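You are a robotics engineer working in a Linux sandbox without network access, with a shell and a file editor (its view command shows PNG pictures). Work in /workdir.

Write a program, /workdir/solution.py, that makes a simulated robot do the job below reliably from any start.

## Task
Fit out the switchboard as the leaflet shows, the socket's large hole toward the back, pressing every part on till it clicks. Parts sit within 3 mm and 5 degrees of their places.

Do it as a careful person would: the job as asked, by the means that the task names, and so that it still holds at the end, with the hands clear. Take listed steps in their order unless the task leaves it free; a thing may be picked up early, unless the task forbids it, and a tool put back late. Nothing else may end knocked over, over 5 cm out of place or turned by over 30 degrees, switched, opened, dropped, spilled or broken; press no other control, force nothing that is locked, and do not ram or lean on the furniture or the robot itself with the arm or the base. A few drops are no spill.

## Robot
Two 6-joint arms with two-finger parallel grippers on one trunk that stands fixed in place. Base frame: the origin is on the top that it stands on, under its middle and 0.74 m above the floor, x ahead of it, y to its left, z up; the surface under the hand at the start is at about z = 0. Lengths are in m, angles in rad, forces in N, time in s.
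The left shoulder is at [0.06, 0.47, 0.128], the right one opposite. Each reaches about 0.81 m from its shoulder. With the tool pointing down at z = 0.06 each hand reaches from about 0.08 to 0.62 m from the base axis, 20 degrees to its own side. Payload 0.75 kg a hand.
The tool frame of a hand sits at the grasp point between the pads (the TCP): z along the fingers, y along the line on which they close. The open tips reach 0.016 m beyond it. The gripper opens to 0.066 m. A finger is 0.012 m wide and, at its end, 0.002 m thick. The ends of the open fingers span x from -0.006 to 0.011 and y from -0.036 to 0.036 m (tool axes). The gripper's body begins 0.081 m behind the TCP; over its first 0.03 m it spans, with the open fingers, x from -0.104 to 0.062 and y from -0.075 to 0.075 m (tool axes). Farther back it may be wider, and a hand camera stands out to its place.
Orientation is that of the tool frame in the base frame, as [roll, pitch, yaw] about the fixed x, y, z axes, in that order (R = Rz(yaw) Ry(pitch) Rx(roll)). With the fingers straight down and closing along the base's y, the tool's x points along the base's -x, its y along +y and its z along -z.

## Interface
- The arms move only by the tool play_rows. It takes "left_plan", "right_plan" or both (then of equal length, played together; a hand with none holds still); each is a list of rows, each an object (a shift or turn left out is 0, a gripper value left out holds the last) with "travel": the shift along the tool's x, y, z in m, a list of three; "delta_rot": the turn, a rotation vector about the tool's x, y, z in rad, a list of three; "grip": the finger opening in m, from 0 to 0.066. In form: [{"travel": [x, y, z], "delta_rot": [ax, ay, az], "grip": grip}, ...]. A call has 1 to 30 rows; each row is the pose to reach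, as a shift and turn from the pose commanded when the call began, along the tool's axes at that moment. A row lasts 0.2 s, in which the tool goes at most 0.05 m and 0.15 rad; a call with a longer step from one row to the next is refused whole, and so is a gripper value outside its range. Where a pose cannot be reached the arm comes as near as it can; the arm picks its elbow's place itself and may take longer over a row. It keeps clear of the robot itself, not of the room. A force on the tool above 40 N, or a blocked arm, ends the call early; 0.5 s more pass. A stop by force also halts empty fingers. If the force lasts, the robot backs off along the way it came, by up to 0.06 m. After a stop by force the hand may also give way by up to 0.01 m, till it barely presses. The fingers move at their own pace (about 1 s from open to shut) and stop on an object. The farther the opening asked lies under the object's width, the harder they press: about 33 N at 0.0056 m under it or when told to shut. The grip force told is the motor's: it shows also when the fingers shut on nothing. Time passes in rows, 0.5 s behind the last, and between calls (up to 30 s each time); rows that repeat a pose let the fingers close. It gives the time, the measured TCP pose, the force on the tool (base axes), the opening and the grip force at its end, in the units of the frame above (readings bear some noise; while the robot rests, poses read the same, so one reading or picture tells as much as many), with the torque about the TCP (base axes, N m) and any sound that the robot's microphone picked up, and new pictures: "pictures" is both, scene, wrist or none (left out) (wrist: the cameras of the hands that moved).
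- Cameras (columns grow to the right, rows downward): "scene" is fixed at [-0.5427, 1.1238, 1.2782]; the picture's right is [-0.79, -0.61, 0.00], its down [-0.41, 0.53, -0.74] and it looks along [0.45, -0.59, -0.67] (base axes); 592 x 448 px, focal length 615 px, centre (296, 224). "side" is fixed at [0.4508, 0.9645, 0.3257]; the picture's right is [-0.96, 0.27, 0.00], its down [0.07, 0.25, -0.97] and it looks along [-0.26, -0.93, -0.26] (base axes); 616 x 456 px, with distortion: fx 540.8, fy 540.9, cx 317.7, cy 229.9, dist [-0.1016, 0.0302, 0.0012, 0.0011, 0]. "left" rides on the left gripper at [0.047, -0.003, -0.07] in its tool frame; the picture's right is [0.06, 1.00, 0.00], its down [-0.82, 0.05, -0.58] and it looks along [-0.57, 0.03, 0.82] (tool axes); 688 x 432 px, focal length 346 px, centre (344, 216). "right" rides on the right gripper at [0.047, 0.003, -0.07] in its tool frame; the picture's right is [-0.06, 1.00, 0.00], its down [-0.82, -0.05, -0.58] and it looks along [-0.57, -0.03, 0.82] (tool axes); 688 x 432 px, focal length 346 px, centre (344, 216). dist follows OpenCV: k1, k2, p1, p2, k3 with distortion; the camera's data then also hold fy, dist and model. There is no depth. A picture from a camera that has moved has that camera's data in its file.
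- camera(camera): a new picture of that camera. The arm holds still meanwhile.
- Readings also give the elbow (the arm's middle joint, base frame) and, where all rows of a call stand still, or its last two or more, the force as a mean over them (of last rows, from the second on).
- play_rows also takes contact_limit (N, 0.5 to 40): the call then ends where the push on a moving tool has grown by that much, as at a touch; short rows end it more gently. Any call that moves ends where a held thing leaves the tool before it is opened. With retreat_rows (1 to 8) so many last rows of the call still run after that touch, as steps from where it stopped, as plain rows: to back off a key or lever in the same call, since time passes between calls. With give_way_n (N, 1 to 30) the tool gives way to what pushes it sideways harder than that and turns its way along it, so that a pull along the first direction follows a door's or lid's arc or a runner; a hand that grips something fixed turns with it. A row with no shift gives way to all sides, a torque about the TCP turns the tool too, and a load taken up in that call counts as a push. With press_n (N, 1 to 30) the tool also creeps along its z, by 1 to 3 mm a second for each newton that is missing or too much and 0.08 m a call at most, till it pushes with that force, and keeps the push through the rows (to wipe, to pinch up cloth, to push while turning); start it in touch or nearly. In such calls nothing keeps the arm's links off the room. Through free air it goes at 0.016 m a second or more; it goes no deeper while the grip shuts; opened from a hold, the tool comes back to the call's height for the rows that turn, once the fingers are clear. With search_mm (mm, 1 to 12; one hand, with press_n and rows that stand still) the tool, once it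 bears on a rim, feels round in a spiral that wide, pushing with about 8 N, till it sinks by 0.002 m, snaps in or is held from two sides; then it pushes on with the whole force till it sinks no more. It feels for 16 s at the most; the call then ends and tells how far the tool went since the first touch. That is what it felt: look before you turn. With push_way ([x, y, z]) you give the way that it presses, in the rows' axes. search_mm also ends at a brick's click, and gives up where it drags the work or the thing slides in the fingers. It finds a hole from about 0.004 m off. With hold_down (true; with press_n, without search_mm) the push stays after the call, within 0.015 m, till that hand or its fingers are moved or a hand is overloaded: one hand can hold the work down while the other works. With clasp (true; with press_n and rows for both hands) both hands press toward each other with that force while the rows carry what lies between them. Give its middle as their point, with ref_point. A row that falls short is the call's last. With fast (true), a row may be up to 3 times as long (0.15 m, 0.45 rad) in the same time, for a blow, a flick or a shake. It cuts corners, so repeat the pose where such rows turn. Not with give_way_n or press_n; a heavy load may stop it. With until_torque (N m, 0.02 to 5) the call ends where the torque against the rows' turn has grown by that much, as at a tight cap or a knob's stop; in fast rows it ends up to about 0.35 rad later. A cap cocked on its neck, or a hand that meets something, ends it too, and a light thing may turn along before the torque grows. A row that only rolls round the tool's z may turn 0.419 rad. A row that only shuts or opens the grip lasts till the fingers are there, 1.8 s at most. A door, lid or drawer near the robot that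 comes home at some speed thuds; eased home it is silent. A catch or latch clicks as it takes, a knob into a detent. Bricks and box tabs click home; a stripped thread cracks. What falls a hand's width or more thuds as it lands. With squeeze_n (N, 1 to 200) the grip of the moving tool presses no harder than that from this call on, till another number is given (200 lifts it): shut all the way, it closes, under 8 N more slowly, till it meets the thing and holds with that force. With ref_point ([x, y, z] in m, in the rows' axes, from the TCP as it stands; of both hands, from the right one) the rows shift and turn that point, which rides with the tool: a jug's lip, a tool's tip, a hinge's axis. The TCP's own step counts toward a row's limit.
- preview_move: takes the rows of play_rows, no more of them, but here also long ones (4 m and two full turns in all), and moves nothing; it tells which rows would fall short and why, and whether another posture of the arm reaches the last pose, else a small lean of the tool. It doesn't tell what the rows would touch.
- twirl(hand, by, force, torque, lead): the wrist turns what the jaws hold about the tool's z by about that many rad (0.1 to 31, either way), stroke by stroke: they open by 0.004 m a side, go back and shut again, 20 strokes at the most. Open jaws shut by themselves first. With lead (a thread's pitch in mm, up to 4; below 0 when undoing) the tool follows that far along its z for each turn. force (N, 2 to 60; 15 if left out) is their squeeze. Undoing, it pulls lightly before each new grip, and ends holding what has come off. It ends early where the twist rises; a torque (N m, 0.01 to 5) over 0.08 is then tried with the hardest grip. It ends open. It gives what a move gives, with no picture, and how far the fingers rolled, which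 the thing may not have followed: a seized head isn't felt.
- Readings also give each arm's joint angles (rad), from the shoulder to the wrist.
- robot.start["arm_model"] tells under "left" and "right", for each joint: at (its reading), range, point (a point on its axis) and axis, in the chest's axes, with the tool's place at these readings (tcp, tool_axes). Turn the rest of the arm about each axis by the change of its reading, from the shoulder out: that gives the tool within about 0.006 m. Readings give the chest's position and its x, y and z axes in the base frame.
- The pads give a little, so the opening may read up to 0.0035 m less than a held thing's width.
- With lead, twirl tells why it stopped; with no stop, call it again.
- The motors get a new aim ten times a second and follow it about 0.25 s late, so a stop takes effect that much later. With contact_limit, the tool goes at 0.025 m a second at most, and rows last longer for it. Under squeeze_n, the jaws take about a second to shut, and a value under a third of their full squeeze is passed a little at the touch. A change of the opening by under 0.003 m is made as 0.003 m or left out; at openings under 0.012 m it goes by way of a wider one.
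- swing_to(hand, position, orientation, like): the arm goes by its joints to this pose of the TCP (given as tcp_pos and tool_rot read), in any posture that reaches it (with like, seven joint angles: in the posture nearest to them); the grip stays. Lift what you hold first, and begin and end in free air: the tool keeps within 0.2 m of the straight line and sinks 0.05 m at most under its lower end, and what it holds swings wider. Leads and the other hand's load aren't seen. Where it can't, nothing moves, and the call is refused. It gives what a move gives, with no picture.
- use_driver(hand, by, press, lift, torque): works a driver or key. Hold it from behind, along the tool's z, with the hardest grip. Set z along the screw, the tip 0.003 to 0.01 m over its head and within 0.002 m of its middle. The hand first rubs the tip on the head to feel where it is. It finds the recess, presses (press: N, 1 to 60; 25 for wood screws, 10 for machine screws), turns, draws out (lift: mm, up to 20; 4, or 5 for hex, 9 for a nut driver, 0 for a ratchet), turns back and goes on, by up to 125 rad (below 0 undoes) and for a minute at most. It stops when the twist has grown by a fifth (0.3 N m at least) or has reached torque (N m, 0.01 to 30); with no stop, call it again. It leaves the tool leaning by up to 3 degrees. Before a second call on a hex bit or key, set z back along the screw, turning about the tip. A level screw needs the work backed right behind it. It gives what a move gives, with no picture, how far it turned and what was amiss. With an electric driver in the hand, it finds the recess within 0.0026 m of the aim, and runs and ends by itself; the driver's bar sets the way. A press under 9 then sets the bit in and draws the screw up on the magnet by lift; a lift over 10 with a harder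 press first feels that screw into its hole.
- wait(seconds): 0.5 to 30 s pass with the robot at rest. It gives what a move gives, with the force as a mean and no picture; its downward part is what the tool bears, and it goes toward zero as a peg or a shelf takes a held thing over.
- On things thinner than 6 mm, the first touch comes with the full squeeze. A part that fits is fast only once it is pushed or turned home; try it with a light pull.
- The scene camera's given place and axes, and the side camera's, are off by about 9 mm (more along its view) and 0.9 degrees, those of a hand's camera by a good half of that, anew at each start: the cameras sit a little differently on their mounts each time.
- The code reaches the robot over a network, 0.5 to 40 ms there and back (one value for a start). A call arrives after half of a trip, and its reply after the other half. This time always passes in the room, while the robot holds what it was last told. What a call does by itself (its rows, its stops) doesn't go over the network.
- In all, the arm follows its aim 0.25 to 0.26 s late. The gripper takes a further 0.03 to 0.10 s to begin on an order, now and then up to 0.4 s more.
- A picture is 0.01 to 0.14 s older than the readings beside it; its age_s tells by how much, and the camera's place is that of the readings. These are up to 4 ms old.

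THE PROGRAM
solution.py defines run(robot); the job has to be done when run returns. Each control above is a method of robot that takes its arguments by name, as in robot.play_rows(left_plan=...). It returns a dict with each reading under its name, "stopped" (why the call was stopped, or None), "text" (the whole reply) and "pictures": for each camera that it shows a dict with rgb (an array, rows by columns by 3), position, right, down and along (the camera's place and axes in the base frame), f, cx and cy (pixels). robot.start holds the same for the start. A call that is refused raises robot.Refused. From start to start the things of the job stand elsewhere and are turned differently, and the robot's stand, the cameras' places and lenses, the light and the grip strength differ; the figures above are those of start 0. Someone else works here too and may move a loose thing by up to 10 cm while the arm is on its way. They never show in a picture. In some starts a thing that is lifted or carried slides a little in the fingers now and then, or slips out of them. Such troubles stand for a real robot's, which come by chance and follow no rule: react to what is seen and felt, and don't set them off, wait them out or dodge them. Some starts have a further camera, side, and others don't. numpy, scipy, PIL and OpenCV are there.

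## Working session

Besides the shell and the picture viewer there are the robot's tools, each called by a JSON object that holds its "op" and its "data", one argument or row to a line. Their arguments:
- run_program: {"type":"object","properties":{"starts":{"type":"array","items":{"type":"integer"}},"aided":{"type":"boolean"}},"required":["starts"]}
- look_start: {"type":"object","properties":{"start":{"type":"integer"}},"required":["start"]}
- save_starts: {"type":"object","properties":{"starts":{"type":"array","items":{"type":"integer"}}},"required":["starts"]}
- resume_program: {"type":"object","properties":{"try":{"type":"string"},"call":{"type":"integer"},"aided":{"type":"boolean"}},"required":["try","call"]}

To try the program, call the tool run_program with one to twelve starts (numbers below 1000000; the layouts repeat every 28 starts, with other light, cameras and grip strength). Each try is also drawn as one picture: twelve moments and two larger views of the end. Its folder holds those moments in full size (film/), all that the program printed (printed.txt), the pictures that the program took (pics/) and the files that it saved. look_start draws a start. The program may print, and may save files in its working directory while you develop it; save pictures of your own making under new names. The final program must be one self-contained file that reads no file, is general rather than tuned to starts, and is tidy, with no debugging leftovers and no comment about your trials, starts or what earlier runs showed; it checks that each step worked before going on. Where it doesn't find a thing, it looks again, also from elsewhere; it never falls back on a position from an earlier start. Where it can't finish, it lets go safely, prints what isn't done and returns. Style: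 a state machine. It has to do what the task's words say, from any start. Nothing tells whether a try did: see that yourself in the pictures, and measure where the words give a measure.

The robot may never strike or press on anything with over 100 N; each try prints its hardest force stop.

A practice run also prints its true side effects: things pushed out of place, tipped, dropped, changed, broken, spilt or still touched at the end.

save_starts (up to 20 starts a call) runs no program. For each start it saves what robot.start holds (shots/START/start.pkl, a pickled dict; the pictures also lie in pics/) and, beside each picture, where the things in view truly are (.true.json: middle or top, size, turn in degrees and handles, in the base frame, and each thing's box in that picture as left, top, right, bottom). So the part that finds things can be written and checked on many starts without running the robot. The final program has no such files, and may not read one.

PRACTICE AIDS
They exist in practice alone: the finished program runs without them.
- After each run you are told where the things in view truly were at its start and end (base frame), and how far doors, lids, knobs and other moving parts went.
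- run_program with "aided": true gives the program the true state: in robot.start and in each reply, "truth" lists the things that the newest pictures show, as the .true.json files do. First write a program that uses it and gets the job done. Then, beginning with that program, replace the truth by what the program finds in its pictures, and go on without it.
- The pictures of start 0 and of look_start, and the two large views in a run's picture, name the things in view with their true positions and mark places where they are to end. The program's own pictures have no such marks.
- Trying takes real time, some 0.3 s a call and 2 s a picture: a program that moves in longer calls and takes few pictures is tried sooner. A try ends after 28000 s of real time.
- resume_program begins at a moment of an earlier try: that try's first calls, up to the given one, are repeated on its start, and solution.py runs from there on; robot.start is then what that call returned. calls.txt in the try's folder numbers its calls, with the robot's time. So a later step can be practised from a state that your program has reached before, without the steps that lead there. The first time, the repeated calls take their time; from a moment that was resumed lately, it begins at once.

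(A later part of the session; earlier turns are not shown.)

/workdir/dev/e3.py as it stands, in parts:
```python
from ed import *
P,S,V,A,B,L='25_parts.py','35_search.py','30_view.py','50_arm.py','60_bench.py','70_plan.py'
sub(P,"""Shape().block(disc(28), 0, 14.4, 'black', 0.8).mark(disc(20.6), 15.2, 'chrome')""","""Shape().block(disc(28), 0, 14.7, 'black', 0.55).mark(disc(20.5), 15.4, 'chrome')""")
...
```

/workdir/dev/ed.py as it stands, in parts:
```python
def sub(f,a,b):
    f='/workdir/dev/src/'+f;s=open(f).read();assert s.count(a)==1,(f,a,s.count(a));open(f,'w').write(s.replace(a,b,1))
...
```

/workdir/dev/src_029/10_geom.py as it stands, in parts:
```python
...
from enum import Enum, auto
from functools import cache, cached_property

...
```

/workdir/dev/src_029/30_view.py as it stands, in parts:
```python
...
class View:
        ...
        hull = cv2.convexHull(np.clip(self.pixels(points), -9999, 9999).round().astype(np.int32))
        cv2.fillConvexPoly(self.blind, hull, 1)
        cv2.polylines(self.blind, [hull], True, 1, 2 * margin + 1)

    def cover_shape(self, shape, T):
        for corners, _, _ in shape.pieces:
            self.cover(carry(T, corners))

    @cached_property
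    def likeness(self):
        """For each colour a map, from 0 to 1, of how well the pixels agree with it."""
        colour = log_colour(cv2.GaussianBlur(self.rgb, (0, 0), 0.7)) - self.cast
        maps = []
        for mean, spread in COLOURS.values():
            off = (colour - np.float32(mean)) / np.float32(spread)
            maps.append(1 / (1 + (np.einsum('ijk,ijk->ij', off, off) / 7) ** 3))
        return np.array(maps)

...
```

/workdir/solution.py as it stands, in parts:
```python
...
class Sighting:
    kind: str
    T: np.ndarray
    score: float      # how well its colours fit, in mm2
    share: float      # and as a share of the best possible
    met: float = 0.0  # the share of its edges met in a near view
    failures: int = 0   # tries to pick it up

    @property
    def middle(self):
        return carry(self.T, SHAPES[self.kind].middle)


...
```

{"op": "run_program", "data": {
  "starts": [1008,1009,1010,1011,1012,1013,1014,1015,1016,1017],
  "aided": false
}}

```text
start 1008: the program ran to its end; ended at 1349 s after 690 calls; force stops 0; side effects: none; picture: runs/030_start1008/film.png
truly, at the start (base frame, m): switchboard box middle [0.293, 0.007, 0.019], turned -90.0 degrees; red main switch middle [0.253, 0.331, 0.02], turned -90.0 degrees; black fuse base middle [0.253, -0.239, 0.019], turned -90.0 degrees; orange neon indicator middle [0.253, 0.203, 0.02], turned -90.0 degrees; white switch module middle [0.253, -0.137, 0.02], turned -90.0 degrees; grey fan regulator middle [0.253, -0.302, 0.024], turned -90.0 degrees; three pin socket module middle [0.253, 0.267, 0.019], turned -90.0 degrees; white switch module middle [0.237, 0.373, 0.017], turned -96.0 degrees; white switch module middle [0.348, 0.155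, 0.02], turned -90.0 degrees; white switch module middle [0.401, -0.154, 0.013], turned -9.0 degrees; green bell push middle [0.253, -0.188, 0.021], turned -90.0 degrees; china fuse carrier middle [0.351, 0.249, 0.014], turned 9.0 degrees; black regulator knob middle [0.167, -0.383, 0.008], turned 27.0 degrees; gold cover frame middle [0.373, 0.411, 0.009], turned -114.0 degrees; gold cover frame middle [0.38, -0.354, 0.009], turned -94.0 degrees; switchboard leaflet middle [0.534, 0.043, 0.133], turned -89.0 degrees
truly, at the end (base frame, m): switchboard box middle [0.293, 0.007, 0.019], turned -90.0 degrees; red main switch middle [0.331, 0.063, 0.037], turned 90.0 degrees; black fuse base middle [0.331, 0.041, 0.036], turned 90.0 degrees; orange neon indicator middle [0.331, 0.018, 0.037], turned 90.0 degrees; white switch module middle [0.331, -0.004, 0.037], turned 90.0 degrees; grey fan regulator middle [0.331, -0.038, 0.041], turned -90.0 degrees; three pin socket module middle [0.255, 0.052, 0.036], turned -90.0 degrees; white switch module middle [0.255, 0.018, 0.037], turned 90.0 degrees; white switch module middle [0.255, -0.004, 0.037], turned -90.0 degrees; white switch module middle [0.255, -0.027, 0.037], turned 90.0 degrees; green bell push middle [0.255, -0.049, 0.038], turned -90.0 degrees; china fuse carrier middle [0.331, 0.041, 0.051], turned -90.0 degrees; black regulator knob middle [0.331, -0.038, 0.056], turned -104.0 degrees; gold cover frame middle [0.255, 0.007, 0.043], turned 90.0 degrees; gold cover frame middle [0.331, 0.007, 0.043], turned 90.0 degrees; right module board middle [0.303, -0.253, 0.003], turned -90.0 degrees
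the switchboard is fitted out

start 1009: the program ran to its end; ended at 1278 s after 646 calls; force stops 0; side effects: none; picture: runs/030_start1009/film.png
truly, at the start (base frame, m): switchboard box middle [0.293, 0.013, 0.019], turned -92.0 degrees; red main switch middle [0.219, 0.362, 0.014], turned 178.0 degrees; black fuse base middle [0.246, -0.232, 0.019], turned -92.0 degrees; orange neon indicator middle [0.259, 0.21, 0.02], turned -92.0 degrees; white switch module middle [0.249, -0.13, 0.02], turned -92.0 degrees; grey fan regulator middle [0.168, -0.305, 0.018], turned 132.0 degrees; three pin socket module middle [0.261, 0.274, 0.019], turned -92.0 degrees; white switch module middle [0.321, 0.416, 0.015], turned 88.0 degrees; white switch module middle [0.234, 0.422, 0.013], turned 82.0 degrees; white switch module middle [0.401, -0.136, 0.011], turned -3.0 degrees; green bell push middle [0.248, -0.181, 0.021], turned -92.0 degrees; china fuse carrier middle [0.257, 0.16, 0.017], turned -92.0 degrees; black regulator knob middle [0.204, -0.379, 0.012], turned 151.0 degrees; gold cover frame middle [0.358, 0.301, 0.011], turned -92.0 degrees; gold cover frame middle [0.375, -0.369, 0.008], turned -112.0 degrees; left module board middle [0.31, 0.272, 0.003], turned -92.0 degrees
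truly, at the end (base frame, m): switchboard box middle [0.293, 0.013, 0.019], turned -92.0 degrees; red main switch middle [0.333, 0.068, 0.038], turned 88.0 degrees; black fuse base middle [0.332, 0.046, 0.036], turned 88.0 degrees; orange neon indicator middle [0.332, 0.023, 0.037], turned 88.0 degrees; white switch module middle [0.331, 0.001, 0.037], turned 88.0 degrees; grey fan regulator middle [0.33, -0.033, 0.041], turned -92.0 degrees; three pin socket module middle [0.257, 0.059, 0.036], turned -92.0 degrees; white switch module middle [0.255, 0.003, 0.037], turned 88.0 degrees; white switch module middle [0.256, 0.025, 0.037], turned -92.0 degrees; white switch module middle [0.254, -0.02, 0.037], turned -92.0 degrees; green bell push middle [0.254, -0.042, 0.038], turned -92.0 degrees; china fuse carrier middle [0.332, 0.046, 0.051], turned 89.0 degrees; black regulator knob middle [0.33, -0.033, 0.056], turned 28.0 degrees; gold cover frame middle [0.255, 0.014, 0.043], turned -91.0 degrees; gold cover frame middle [0.331, 0.012, 0.043], turned 88.0 degrees; left module board middle [0.311, 0.272, 0.003], turned -92.0 degrees
the switchboard is fitted out

start 1010: the program ran to its end; ended at 1306 s after 694 calls; force stops 0; side effects: none; picture: runs/030_start1010/film.png
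truly, at the start (base frame, m): switchboard box middle [0.293, 0.007, 0.019], turned -90.0 degrees; red main switch middle [0.253, 0.331, 0.02], turned -90.0 degrees; black fuse base middle [0.253, -0.239, 0.019], turned -90.0 degrees; orange neon indicator middle [0.253, 0.203, 0.02], turned -90.0 degrees; white switch module middle [0.253, -0.137, 0.02], turned -90.0 degrees; grey fan regulator middle [0.248, -0.328, 0.024], turned 149.0 degrees; three pin socket module middle [0.253, 0.267, 0.019], turned -90.0 degrees; white switch module middle [0.254, 0.397, 0.017], turned -27.0 degrees; white switch module middle [0.348, 0.155, 0.02], turned -90.0 degrees; white switch module middle [0.348, -0.141, 0.02], turned -90.0 degrees; green bell push middle [0.404, -0.108, 0.011], turned 23.0 degrees; china fuse carrier middle [0.253, 0.153, 0.017], turned -90.0 degrees; black regulator knob middle [0.088, -0.277, 0.008], turned 95.0 degrees; gold cover frame middle [0.35, 0.297, 0.011], turned -90.0 degrees; gold cover frame middle [0.35, -0.283, 0.011], turned -90.0 degrees; switchboard leaflet middle [0.569, -0.101, 0.133], turned -83.0 degrees
truly, at the end (base frame, m): switchboard box middle [0.293, 0.007, 0.019], turned -90.0 degrees; red main switch middle [0.331, 0.063, 0.037], turned -90.0 degrees; black fuse base middle [0.331, 0.041, 0.036], turned 90.0 degrees; orange neon indicator middle [0.331, 0.018, 0.037], turned 90.0 degrees; white switch module middle [0.255, -0.027, 0.037], turned -90.0 degrees; grey fan regulator middle [0.331, -0.038, 0.041], turned -90.0 degrees; three pin socket module middle [0.255, 0.052, 0.036], turned -90.0 degrees; white switch module middle [0.255, 0.018, 0.037], turned -90.0 degrees; white switch module middle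 [0.255, -0.004, 0.038], turned -90.0 degrees; white switch module middle [0.331, -0.004, 0.038], turned -90.0 degrees; green bell push middle [0.255, -0.049, 0.038], turned 90.0 degrees; china fuse carrier middle [0.331, 0.041, 0.051], turned -90.0 degrees; black regulator knob middle [0.331, -0.038, 0.056], turned -168.0 degrees; gold cover frame middle [0.255, 0.007, 0.043], turned -90.0 degrees; gold cover frame middle [0.331, 0.007, 0.043], turned 90.0 degrees; left module board middle [0.303, 0.267, 0.003], turned -90.0 degrees
step 2: the base does not lie as it seemed to
step 2: the base is not where it was seen
step 5: the right arm was stopped
the switchboard is fitted out

start 1011: the program ran to its end; ended at 1159 s after 623 calls; force stops 0; side effects: none; picture: runs/030_start1011/film.png
truly, at the start (base frame, m): switchboard box middle [0.293, 0.007, 0.019], turned -90.0 degrees; red main switch middle [0.253, 0.331, 0.02], turned -90.0 degrees; black fuse base middle [0.253, -0.239, 0.019], turned -90.0 degrees; orange neon indicator middle [0.253, 0.203, 0.02], turned -90.0 degrees; white switch module middle [0.253, -0.137, 0.02], turned -90.0 degrees; grey fan regulator middle [0.16, -0.279, 0.018], turned -25.0 degrees; three pin socket module middle [0.205, 0.414, 0.016], turned 14.0 degrees; white switch module middle [0.288, 0.415, 0.015], turned 119.0 degrees; white switch module middle [0.348, 0.155, 0.02], turned -90.0 degrees; white switch module middle [0.348, -0.141, 0.02], turned -90.0 degrees; green bell push middle [0.253, -0.188, 0.021], turned -90.0 degrees; china fuse carrier middle [0.253, 0.153, 0.017], turned -90.0 degrees; black regulator knob middle [0.21, -0.413, 0.008], turned -112.0 degrees; gold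 cover frame middle [0.35, 0.297, 0.011], turned -90.0 degrees; gold cover frame middle [0.327, -0.381, 0.011], turned -93.0 degrees; left module board middle [0.303, 0.267, 0.003], turned -90.0 degrees
truly, at the end (base frame, m): switchboard box middle [0.293, 0.007, 0.019], turned -90.0 degrees; red main switch middle [0.331, 0.063, 0.037], turned -90.0 degrees; black fuse base middle [0.331, 0.041, 0.036], turned 90.0 degrees; orange neon indicator middle [0.331, 0.018, 0.037], turned 90.0 degrees; white switch module middle [0.331, -0.004, 0.037], turned -90.0 degrees; grey fan regulator middle [0.331, -0.038, 0.041], turned -90.0 degrees; three pin socket module middle [0.255, 0.052, 0.036], turned -90.0 degrees; white switch module middle [0.255, 0.018, 0.037], turned 90.0 degrees; white switch module middle [0.255, -0.004, 0.037], turned -90.0 degrees; white switch module middle [0.255, -0.027, 0.038], turned -90.0 degrees; green bell push middle [0.255, -0.049, 0.038], turned -90.0 degrees; china fuse carrier middle [0.331, 0.04, 0.052], turned 90.0 degrees; black regulator knob middle [0.331, -0.038, 0.056], turned 135.0 degrees; gold cover frame middle [0.255, 0.007, 0.043], turned 90.0 degrees; gold cover frame middle [0.331, 0.007, 0.043], turned 90.0 degrees; left module board middle [0.303, 0.267, 0.003], turned -90.0 degrees
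the switchboard is fitted out

start 1012: the program ran to its end; ended at 1173 s after 628 calls; force stops 0; side effects: none; picture: runs/030_start1012/film.png
truly, at the start (base frame, m): switchboard box middle [0.293, 0.007, 0.019], turned -90.0 degrees; red main switch middle [0.253, 0.331, 0.02], turned -90.0 degrees; black fuse base middle [0.253, -0.239, 0.019], turned -90.0 degrees; orange neon indicator middle [0.253, 0.203, 0.02], turned -90.0 degrees; white switch module middle [0.253, -0.137, 0.02], turned -90.0 degrees; grey fan regulator middle [0.251, -0.325, 0.024], turned -123.0 degrees; three pin socket module middle [0.253, 0.267, 0.019], turned -90.0 degrees; white switch module middle [0.24, 0.377, 0.017], turned -167.0 degrees; white switch module middle [0.348, 0.155, 0.02], turned -90.0 degrees; white switch module middle [0.348, -0.141, 0.02], turned -90.0 degrees; green bell push middle [0.253, -0.188, 0.021], turned -90.0 degrees; china fuse carrier middle [0.348, 0.252, 0.014], turned 25.0 degrees; black regulator knob middle [0.115, -0.36, 0.008], turned 172.0 degrees; gold cover frame middle [0.363, 0.407, 0.009], turned 105.0 degrees; gold cover frame middle [0.35, -0.283, 0.011], turned -90.0 degrees; right module board middle [0.303, -0.253, 0.003], turned -90.0 degrees
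truly, at the end (base frame, m): switchboard box middle [0.293, 0.007, 0.019], turned -90.0 degrees; red main switch middle [0.331, 0.063, 0.037], turned -90.0 degrees; black fuse base middle [0.331, 0.041, 0.036], turned 90.0 degrees; orange neon indicator middle [0.331, 0.018, 0.037], turned 90.0 degrees; white switch module middle [0.255, -0.027, 0.037], turned 90.0 degrees; grey fan regulator middle [0.331, -0.038, 0.041], turned 90.0 degrees; three pin socket module middle [0.255, 0.052, 0.036], turned -90.0 degrees; white switch module middle [0.255, 0.018, 0.037], turned 90.0 degrees; white switch module middle [0.255, -0.004, 0.037], turned -90.0 degrees; white switch module middle [0.331, -0.004, 0.037], turned -90.0 degrees; green bell push middle [0.255, -0.049, 0.038], turned -90.0 degrees; china fuse carrier middle [0.331, 0.041, 0.051], turned -90.0 degrees; black regulator knob middle [0.331, -0.038, 0.056], turned -45.0 degrees; gold cover frame middle [0.255, 0.007, 0.043], turned 90.0 degrees; gold cover frame middle [0.331, 0.007, 0.043], turned 90.0 degrees; left module board middle [0.302, 0.267, 0.003], turned -90.0 degrees
the switchboard is fitted out

start 1013: the program did not end by itself; ended at 166 s after 79 calls; force stops 0; side effects: none; picture: runs/030_start1013/film.png
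truly, at the start (base frame, m): switchboard box middle [0.293, 0.007, 0.019], turned -90.0 degrees; red main switch middle [0.253, 0.331, 0.02], turned -90.0 degrees; black fuse base middle [0.253, -0.239, 0.019], turned -90.0 degrees; orange neon indicator middle [0.253, 0.203, 0.02], turned -90.0 degrees; white switch module middle [0.253, -0.137, 0.02], turned -90.0 degrees; grey fan regulator middle [0.144, -0.296, 0.018], turned 172.0 degrees; three pin socket module middle [0.253, 0.267, 0.019], turned -90.0 degrees; white switch module middle [0.243, 0.413, 0.015], turned 90.0 degrees; white switch module middle [0.348, 0.155, 0.02], turned -90.0 degrees; white switch module middle [0.4, -0.158, 0.015], turned 32.0 degrees; green bell push middle [0.253, -0.188, 0.021], turned -90.0 degrees; china fuse carrier middle [0.253, 0.153, 0.017], turned -90.0 degrees; black regulator knob middle [0.283, -0.394, 0.012], turned 9.0 degrees; gold cover frame middle [0.35, 0.297, 0.011], turned -90.0 degrees; gold cover frame middle [0.347, -0.391, 0.01], turned 90.0 degrees; left module board middle [0.303, 0.267, 0.003], turned -90.0 degrees
truly, at the end (base frame, m): switchboard box middle [0.293, 0.007, 0.019], turned -90.0 degrees; red main switch middle [0.253, 0.331, 0.02], turned -90.0 degrees; black fuse base middle [0.253, -0.239, 0.019], turned -90.0 degrees; orange neon indicator middle [0.253, 0.203, 0.02], turned -90.0 degrees; white switch module middle [0.253, -0.137, 0.02], turned -90.0 degrees; grey fan regulator middle [0.144, -0.296, 0.018], turned 172.0 degrees; three pin socket module middle [0.253, 0.267, 0.019], turned -90.0 degrees; white switch module middle [0.243, 0.413, 0.015], turned 90.0 degrees; white switch module middle [0.348,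 0.155, 0.02], turned -90.0 degrees; white switch module middle [0.4, -0.158, 0.015], turned 32.0 degrees; green bell push middle [0.253, -0.188, 0.021], turned -90.0 degrees; china fuse carrier middle [0.253, 0.153, 0.017], turned -90.0 degrees; black regulator knob middle [0.283, -0.394, 0.012], turned 9.0 degrees; gold cover frame middle [0.35, 0.297, 0.011], turned -90.0 degrees; gold cover frame middle [0.347, -0.391, 0.01], turned 90.0 degrees; left module board middle [0.303, 0.267, 0.003], turned -90.0 degrees

start 1014: the program ran to its end; ended at 1263 s after 647 calls; force stops 0; side effects: none; picture: runs/030_start1014/film.png
truly, at the start (base frame, m): switchboard box middle [0.293, 0.007, 0.019], turned -90.0 degrees; red main switch middle [0.278, 0.332, 0.017], turned 3.0 degrees; black fuse base middle [0.22, -0.244, 0.019], turned 77.0 degrees; orange neon indicator middle [0.253, 0.203, 0.02], turned -90.0 degrees; white switch module middle [0.253, -0.137, 0.02], turned -90.0 degrees; grey fan regulator middle [0.115, -0.286, 0.018], turned -63.0 degrees; three pin socket module middle [0.253, 0.267, 0.019], turned -90.0 degrees; white switch module middle [0.24, 0.413, 0.015], turned 58.0 degrees; white switch module middle [0.348, 0.155, 0.02], turned -90.0 degrees; white switch module middle [0.348, -0.141, 0.02], turned -90.0 degrees; green bell push middle [0.253, -0.188, 0.021], turned -90.0 degrees; china fuse carrier middle [0.253, 0.153, 0.017], turned -90.0 degrees; black regulator knob middle [0.184, -0.408, 0.008], turned -115.0 degrees; gold cover frame middle [0.358, 0.389, 0.011], turned 97.0 degrees; gold cover frame middle [0.381, -0.342, 0.009], turned -91.0 degrees; left module board middle [0.303, 0.267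, 0.003], turned -90.0 degrees
truly, at the end (base frame, m): switchboard box middle [0.293, 0.007, 0.019], turned -90.0 degrees; red main switch middle [0.331, 0.063, 0.038], turned -90.0 degrees; black fuse base middle [0.331, 0.041, 0.036], turned -90.0 degrees; orange neon indicator middle [0.331, 0.018, 0.038], turned -90.0 degrees; white switch module middle [0.255, -0.027, 0.037], turned -90.0 degrees; grey fan regulator middle [0.331, -0.038, 0.041], turned 90.0 degrees; three pin socket module middle [0.255, 0.052, 0.036], turned -90.0 degrees; white switch module middle [0.255, 0.018, 0.037], turned 90.0 degrees; white switch module middle [0.255, -0.004, 0.037], turned -90.0 degrees; white switch module middle [0.331, -0.004, 0.037], turned -90.0 degrees; green bell push middle [0.255, -0.049, 0.038], turned -90.0 degrees; china fuse carrier middle [0.331, 0.041, 0.051], turned -90.0 degrees; black regulator knob middle [0.331, -0.038, 0.056], turned 47.0 degrees; gold cover frame middle [0.255, 0.007, 0.043], turned 90.0 degrees; gold cover frame middle [0.331, 0.007, 0.043], turned -90.0 degrees; left module board middle [0.303, 0.267, 0.003], turned -90.0 degrees
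step 5: the regulator does not lie as it seemed to
step 5: the regulator is not where it was seen
the switchboard is fitted out

start 1015: the program ran to its end; ended at 1437 s after 748 calls; force stops 0; side effects: none; picture: runs/030_start1015/film.png
truly, at the start (base frame, m): switchboard box middle [0.293, 0.007, 0.019], turned -90.0 degrees; red main switch middle [0.225, 0.398, 0.017], turned -64.0 degrees; black fuse base middle [0.253, -0.239, 0.019], turned -90.0 degrees; orange neon indicator middle [0.253, 0.203, 0.02], turned -90.0 degrees; white switch module middle [0.253, -0.137, 0.02], turned -90.0 degrees; grey fan regulator middle [0.134, -0.286, 0.018], turned -68.0 degrees; three pin socket module middle [0.253, 0.267, 0.019], turned -90.0 degrees; white switch module middle [0.278, 0.406, 0.016], turned 116.0 degrees; white switch module middle [0.348, 0.155, 0.02], turned -90.0 degrees; white switch module middle [0.402, -0.142, 0.012], turned -1.0 degrees; green bell push middle [0.394, -0.226, 0.016], turned 12.0 degrees; china fuse carrier middle [0.253, 0.153, 0.017], turned -90.0 degrees; black regulator knob middle [0.128, -0.356, 0.008], turned 113.0 degrees; gold cover frame middle [0.35, 0.297, 0.011], turned -90.0 degrees; gold cover frame middle [0.357, -0.36, 0.011], turned -150.0 degrees; left module board middle [0.303, 0.267, 0.003], turned -90.0 degrees
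truly, at the end (base frame, m): switchboard box middle [0.293, 0.007, 0.019], turned -90.0 degrees; red main switch middle [0.331, 0.063, 0.037], turned 90.0 degrees; black fuse base middle [0.331, 0.041, 0.036], turned 90.0 degrees; orange neon indicator middle [0.331, 0.018, 0.037], turned 90.0 degrees; white switch module middle [0.255, -0.004, 0.037], turned -90.0 degrees; grey fan regulator middle [0.331, -0.038, 0.041], turned 90.0 degrees; three pin socket module middle [0.255, 0.052, 0.036], turned -90.0 degrees; white switch module middle [0.255, -0.027, 0.038], turned 90.0 degrees; white switch module middle [0.255, 0.018, 0.037], turned -90.0 degrees; white switch module middle [0.331, -0.004, 0.037], turned 90.0 degrees; green bell push middle [0.255, -0.049, 0.038], turned 90.0 degrees; china fuse carrier middle [0.332, 0.041, 0.051], turned -90.0 degrees; black regulator knob middle [0.331, -0.038, 0.056], turned -98.0 degrees; gold cover frame middle [0.255, 0.007, 0.043], turned -90.0 degrees; gold cover frame middle [0.331, 0.007, 0.043], turned 90.0 degrees; left module board middle [0.303, 0.267, 0.003], turned -90.0 degrees
step 9: from near by, that is the bell
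the switchboard is fitted out

start 1016: the program ran to its end; ended at 1263 s after 676 calls; force stops 0; side effects: none; picture: runs/030_start1016/film.png
truly, at the start (base frame, m): switchboard box middle [0.293, 0.007, 0.019], turned -90.0 degrees; red main switch middle [0.253, 0.331, 0.02], turned -90.0 degrees; black fuse base middle [0.253, -0.239, 0.019], turned -90.0 degrees; orange neon indicator middle [0.253, 0.203, 0.02], turned -90.0 degrees; white switch module middle [0.4, -0.189, 0.014], turned 0.0 degrees; grey fan regulator middle [0.122, -0.351, 0.018], turned 80.0 degrees; three pin socket module middle [0.253, 0.267, 0.019], turned -90.0 degrees; white switch module middle [0.226, 0.398, 0.017], turned 136.0 degrees; white switch module middle [0.348, 0.155, 0.02], turned -90.0 degrees; white switch module middle [0.375, -0.255, 0.017], turned 90.0 degrees; green bell push middle [0.253, -0.188, 0.021], turned -90.0 degrees; china fuse carrier middle [0.253, 0.153, 0.017], turned -90.0 degrees; black regulator knob middle [0.253, -0.367, 0.014], turned -90.0 degrees; gold cover frame middle [0.35, 0.297, 0.011], turned -90.0 degrees; gold cover frame middle [0.372, -0.391, 0.008], turned 38.0 degrees; right module board middle [0.303, -0.253, 0.003], turned -90.0 degrees
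truly, at the end (base frame, m): switchboard box middle [0.293, 0.007, 0.019], turned -90.0 degrees; red main switch middle [0.331, 0.063, 0.037], turned -90.0 degrees; black fuse base middle [0.331, 0.041, 0.036], turned 90.0 degrees; orange neon indicator middle [0.331, 0.018, 0.037], turned 90.0 degrees; white switch module middle [0.331, -0.004, 0.037], turned 90.0 degrees; grey fan regulator middle [0.331, -0.038, 0.041], turned -90.0 degrees; three pin socket module middle [0.255, 0.052, 0.036], turned -90.0 degrees; white switch module middle [0.255, 0.018, 0.037], turned 90.0 degrees; white switch module middle [0.255, -0.004, 0.037], turned -90.0 degrees; white switch module middle [0.255, -0.027, 0.038], turned 90.0 degrees; green bell push middle [0.255, -0.049, 0.038], turned -90.0 degrees; china fuse carrier middle [0.332, 0.041, 0.051], turned -90.0 degrees; black regulator knob middle [0.331, -0.038, 0.056], turned 113.0 degrees; gold cover frame middle [0.255, 0.007, 0.043], turned -90.0 degrees; gold cover frame middle [0.331, 0.007, 0.043], turned -90.0 degrees; left module board middle [0.303, 0.267, 0.003], turned -90.0 degrees
step 13: the frame does not lie as it seemed to
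step 13: the frame is not where it was seen
the switchboard is fitted out

start 1017: the program ran to its end; ended at 1136 s after 618 calls; force stops 0; side effects: none; picture: runs/030_start1017/film.png
truly, at the start (base frame, m): switchboard box middle [0.245, -0.001, 0.019], turned -91.0 degrees; red main switch middle [0.21, 0.323, 0.02], turned -91.0 degrees; black fuse base middle [0.201, -0.247, 0.019], turned -91.0 degrees; orange neon indicator middle [0.208, 0.195, 0.02], turned -91.0 degrees; white switch module middle [0.203, -0.145, 0.02], turned -91.0 degrees; grey fan regulator middle [0.152, -0.313, 0.021], turned 174.0 degrees; three pin socket module middle [0.209, 0.259, 0.019], turned -91.0 degrees; white switch module middle [0.211, 0.375, 0.02], turned -91.0 degrees; white switch module middle [0.302, 0.146, 0.02], turned -91.0 degrees; white switch module middle [0.345, -0.158, 0.015], turned 24.0 degrees; green bell push middle [0.202, -0.196, 0.021], turned -91.0 degrees; china fuse carrier middle [0.207, 0.145, 0.017], turned -91.0 degrees; black regulator knob middle [0.156, -0.382, 0.011], turned 1.0 degrees; gold cover frame middle [0.337, 0.395, 0.009], turned -158.0 degrees; gold cover frame middle [0.327, -0.361, 0.011], turned -139.0 degrees; switchboard leaflet middle [0.522, 0.088, 0.133], turned -87.0 degrees
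truly, at the end (base frame, m): switchboard box middle [0.245, -0.001, 0.019], turned -91.0 degrees; red main switch middle [0.284, 0.054, 0.037], turned -91.0 degrees; black fuse base middle [0.284, 0.032, 0.036], turned -91.0 degrees; orange neon indicator middle [0.283, 0.009, 0.037], turned -91.0 degrees; white switch module middle [0.283, -0.013, 0.037], turned -91.0 degrees; grey fan regulator middle [0.282, -0.047, 0.041], turned 89.0 degrees; three pin socket module middle [0.208, 0.044, 0.036], turned -91.0 degrees; white switch module middle [0.207, 0.011, 0.037], turned -91.0 degrees; white switch module middle [0.207, -0.012, 0.037], turned -91.0 degrees; white switch module middle [0.207, -0.034, 0.037], turned 89.0 degrees; green bell push middle [0.206, -0.057, 0.038], turned -91.0 degrees; china fuse carrier middle [0.283, 0.032, 0.051], turned -91.0 degrees; black regulator knob middle [0.282, -0.047, 0.056], turned -117.0 degrees; gold cover frame middle [0.207, -0.001, 0.043], turned 89.0 degrees; gold cover frame middle [0.283, -0.002, 0.043], turned -91.0 degrees; left module board middle [0.259, 0.259, 0.003], turned -91.0 degrees
the switchboard is fitted out
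```

```bash
cd /workdir/runs/030_start1013; ls -la . ; cat printed.txt; tail -5 calls.txt; ls pics | tail -3; free -m; dmesg 2>/dev/null | tail -5; cat /sys/fs/cgroup/memory.max /sys/fs/cgroup/memory.peak /sys/fs/cgroup/memory.events 2>/dev/null
```

```text
total 1536
drwxr-xr-x   4 agent agent    4096 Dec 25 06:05 .
drwxr-xr-x 122 agent agent    4096 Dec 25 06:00 ..
-rw-r--r--   1 agent agent    1502 Jan  1  1970 calls.txt
drwxr-xr-x   2 agent agent    4096 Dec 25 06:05 film
-rw-r--r--   1 agent agent 1450267 Jan  1  1970 film.png
drwxr-xr-x   2 agent agent    4096 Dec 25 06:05 pics
-rw-r--r--   1 agent agent       0 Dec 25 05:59 printed.txt
-rw-r--r--   1 agent agent   94875 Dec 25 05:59 solution.py
75 160.8 s camera
76 163.6 s play_rows
77 163.6 s camera
78 166.0 s play_rows
79 166.1 s camera
097_left.png
099_left.json
099_left.png
               total        used        free      shared  buff/cache   available
Mem:            3984         395        3307          13         540        3589
Swap:              0           0           0
```

```bash
cd /workdir/dev; python3 - <<'E'
from ed import *
sub('30_view.py','''    @cached_property
    def likeness(self):''','''    @property
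    @lru_cache(maxsize=2)   # the maps are large
    def likeness(self):''')
sub('10_geom.py','from functools import cache, cached_property','from functools import cache, cached_property, lru_cache')
E
python3 q61.py; grep -n "likeness" src/*.py | cut -c1-140; python3 build.py; python3 lint.py u; cp ../solution.py final_031.py
```

```text
after views +171 MB
after stock +195 MB base 165.96484375 cpu 25.9
frame(372,-399 t4 0.63) frame(353,241 t1 0.56) socket(252,209 t0 0.66) regulator(269,-439 t5 0.88) switch(220,295 t84 0.78) switch(253,-192 t0 0.74) switch(348,108 t11 0.59) switch(347,-189 t11 0.54) base(250,-291 t4 0.69) bell(252,-240 t0 0.77) main(314,364 t72 0.62) neon(253,153 t4 0.59) knob(136,-329 t7 0.73) carrier(254,95 t4 0.54)
src/30_view.py:61:    def likeness(self):
src/30_view.py:72:        return self.likeness[:2].max(0)
src/30_view.py:168:        like = view.likeness[colours[:, None], at[..., 1], at[..., 0]]
src/30_view.py:252:                like = self._cut(self.view.likeness[colour])
src/35_search.py:111:    gold = view.likeness[PALETTE.index('gold')]
src/60_bench.py:77:        new, known = view.likeness[:2, rows, columns], self.ground.reshape(2, -1)
src/60_bench.py:110:        view.ground = np.where(painted, np.take_along_axis(view.likeness, painted[None], 0)[0], view.ground)
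unused ['_', '__init__', 'align', 'calibrate', 'choose', 'finish', 'insert', 'inspect', 'pick', 'plan', 'press', 'recover', 'search', 'search_box', 'survey', 'tamp', 'verify']
```

View /workdir/runs/030_start1010/film.png

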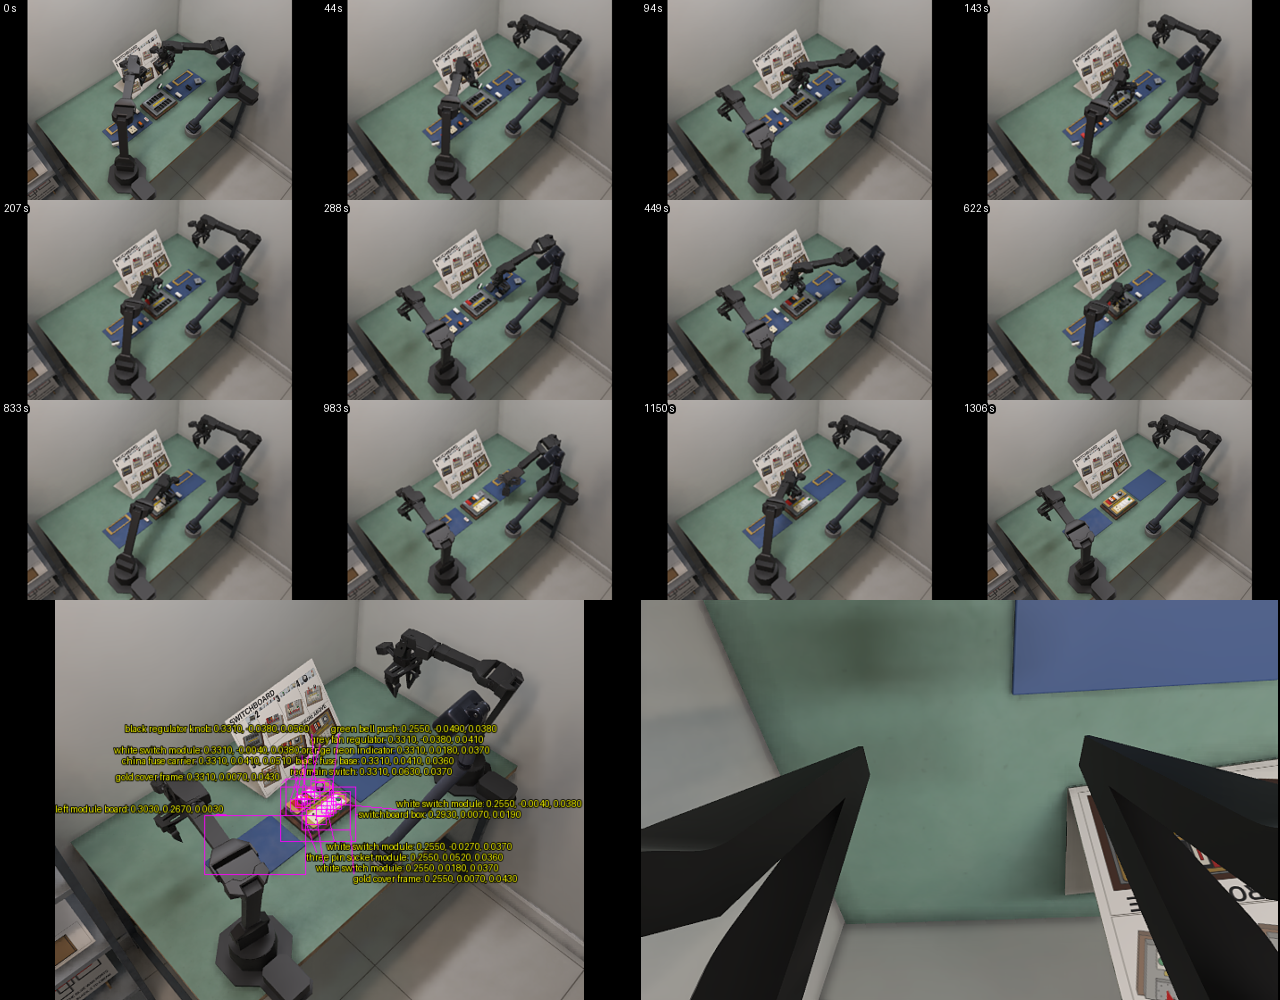

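```bash
cd /workdir; python3 - <<'E'
import cv2,glob,numpy as np
ims=[]
for s in (1008,1010,1015,1017):
    f=sorted(glob.glob(f'runs/030_start{s}/pics/*.png'),key=lambda f:int(f.split('/')[-1].split('_')[0]))[-1]
    ims.append(cv2.imread(f))
ims=[cv2.resize(i,(688,432)) for i in ims]
cv2.imwrite('/tmp/a.png',np.vstack([np.hstack(ims[:2]),np.hstack(ims[2:])]))
E
```

```text
(no output)
```

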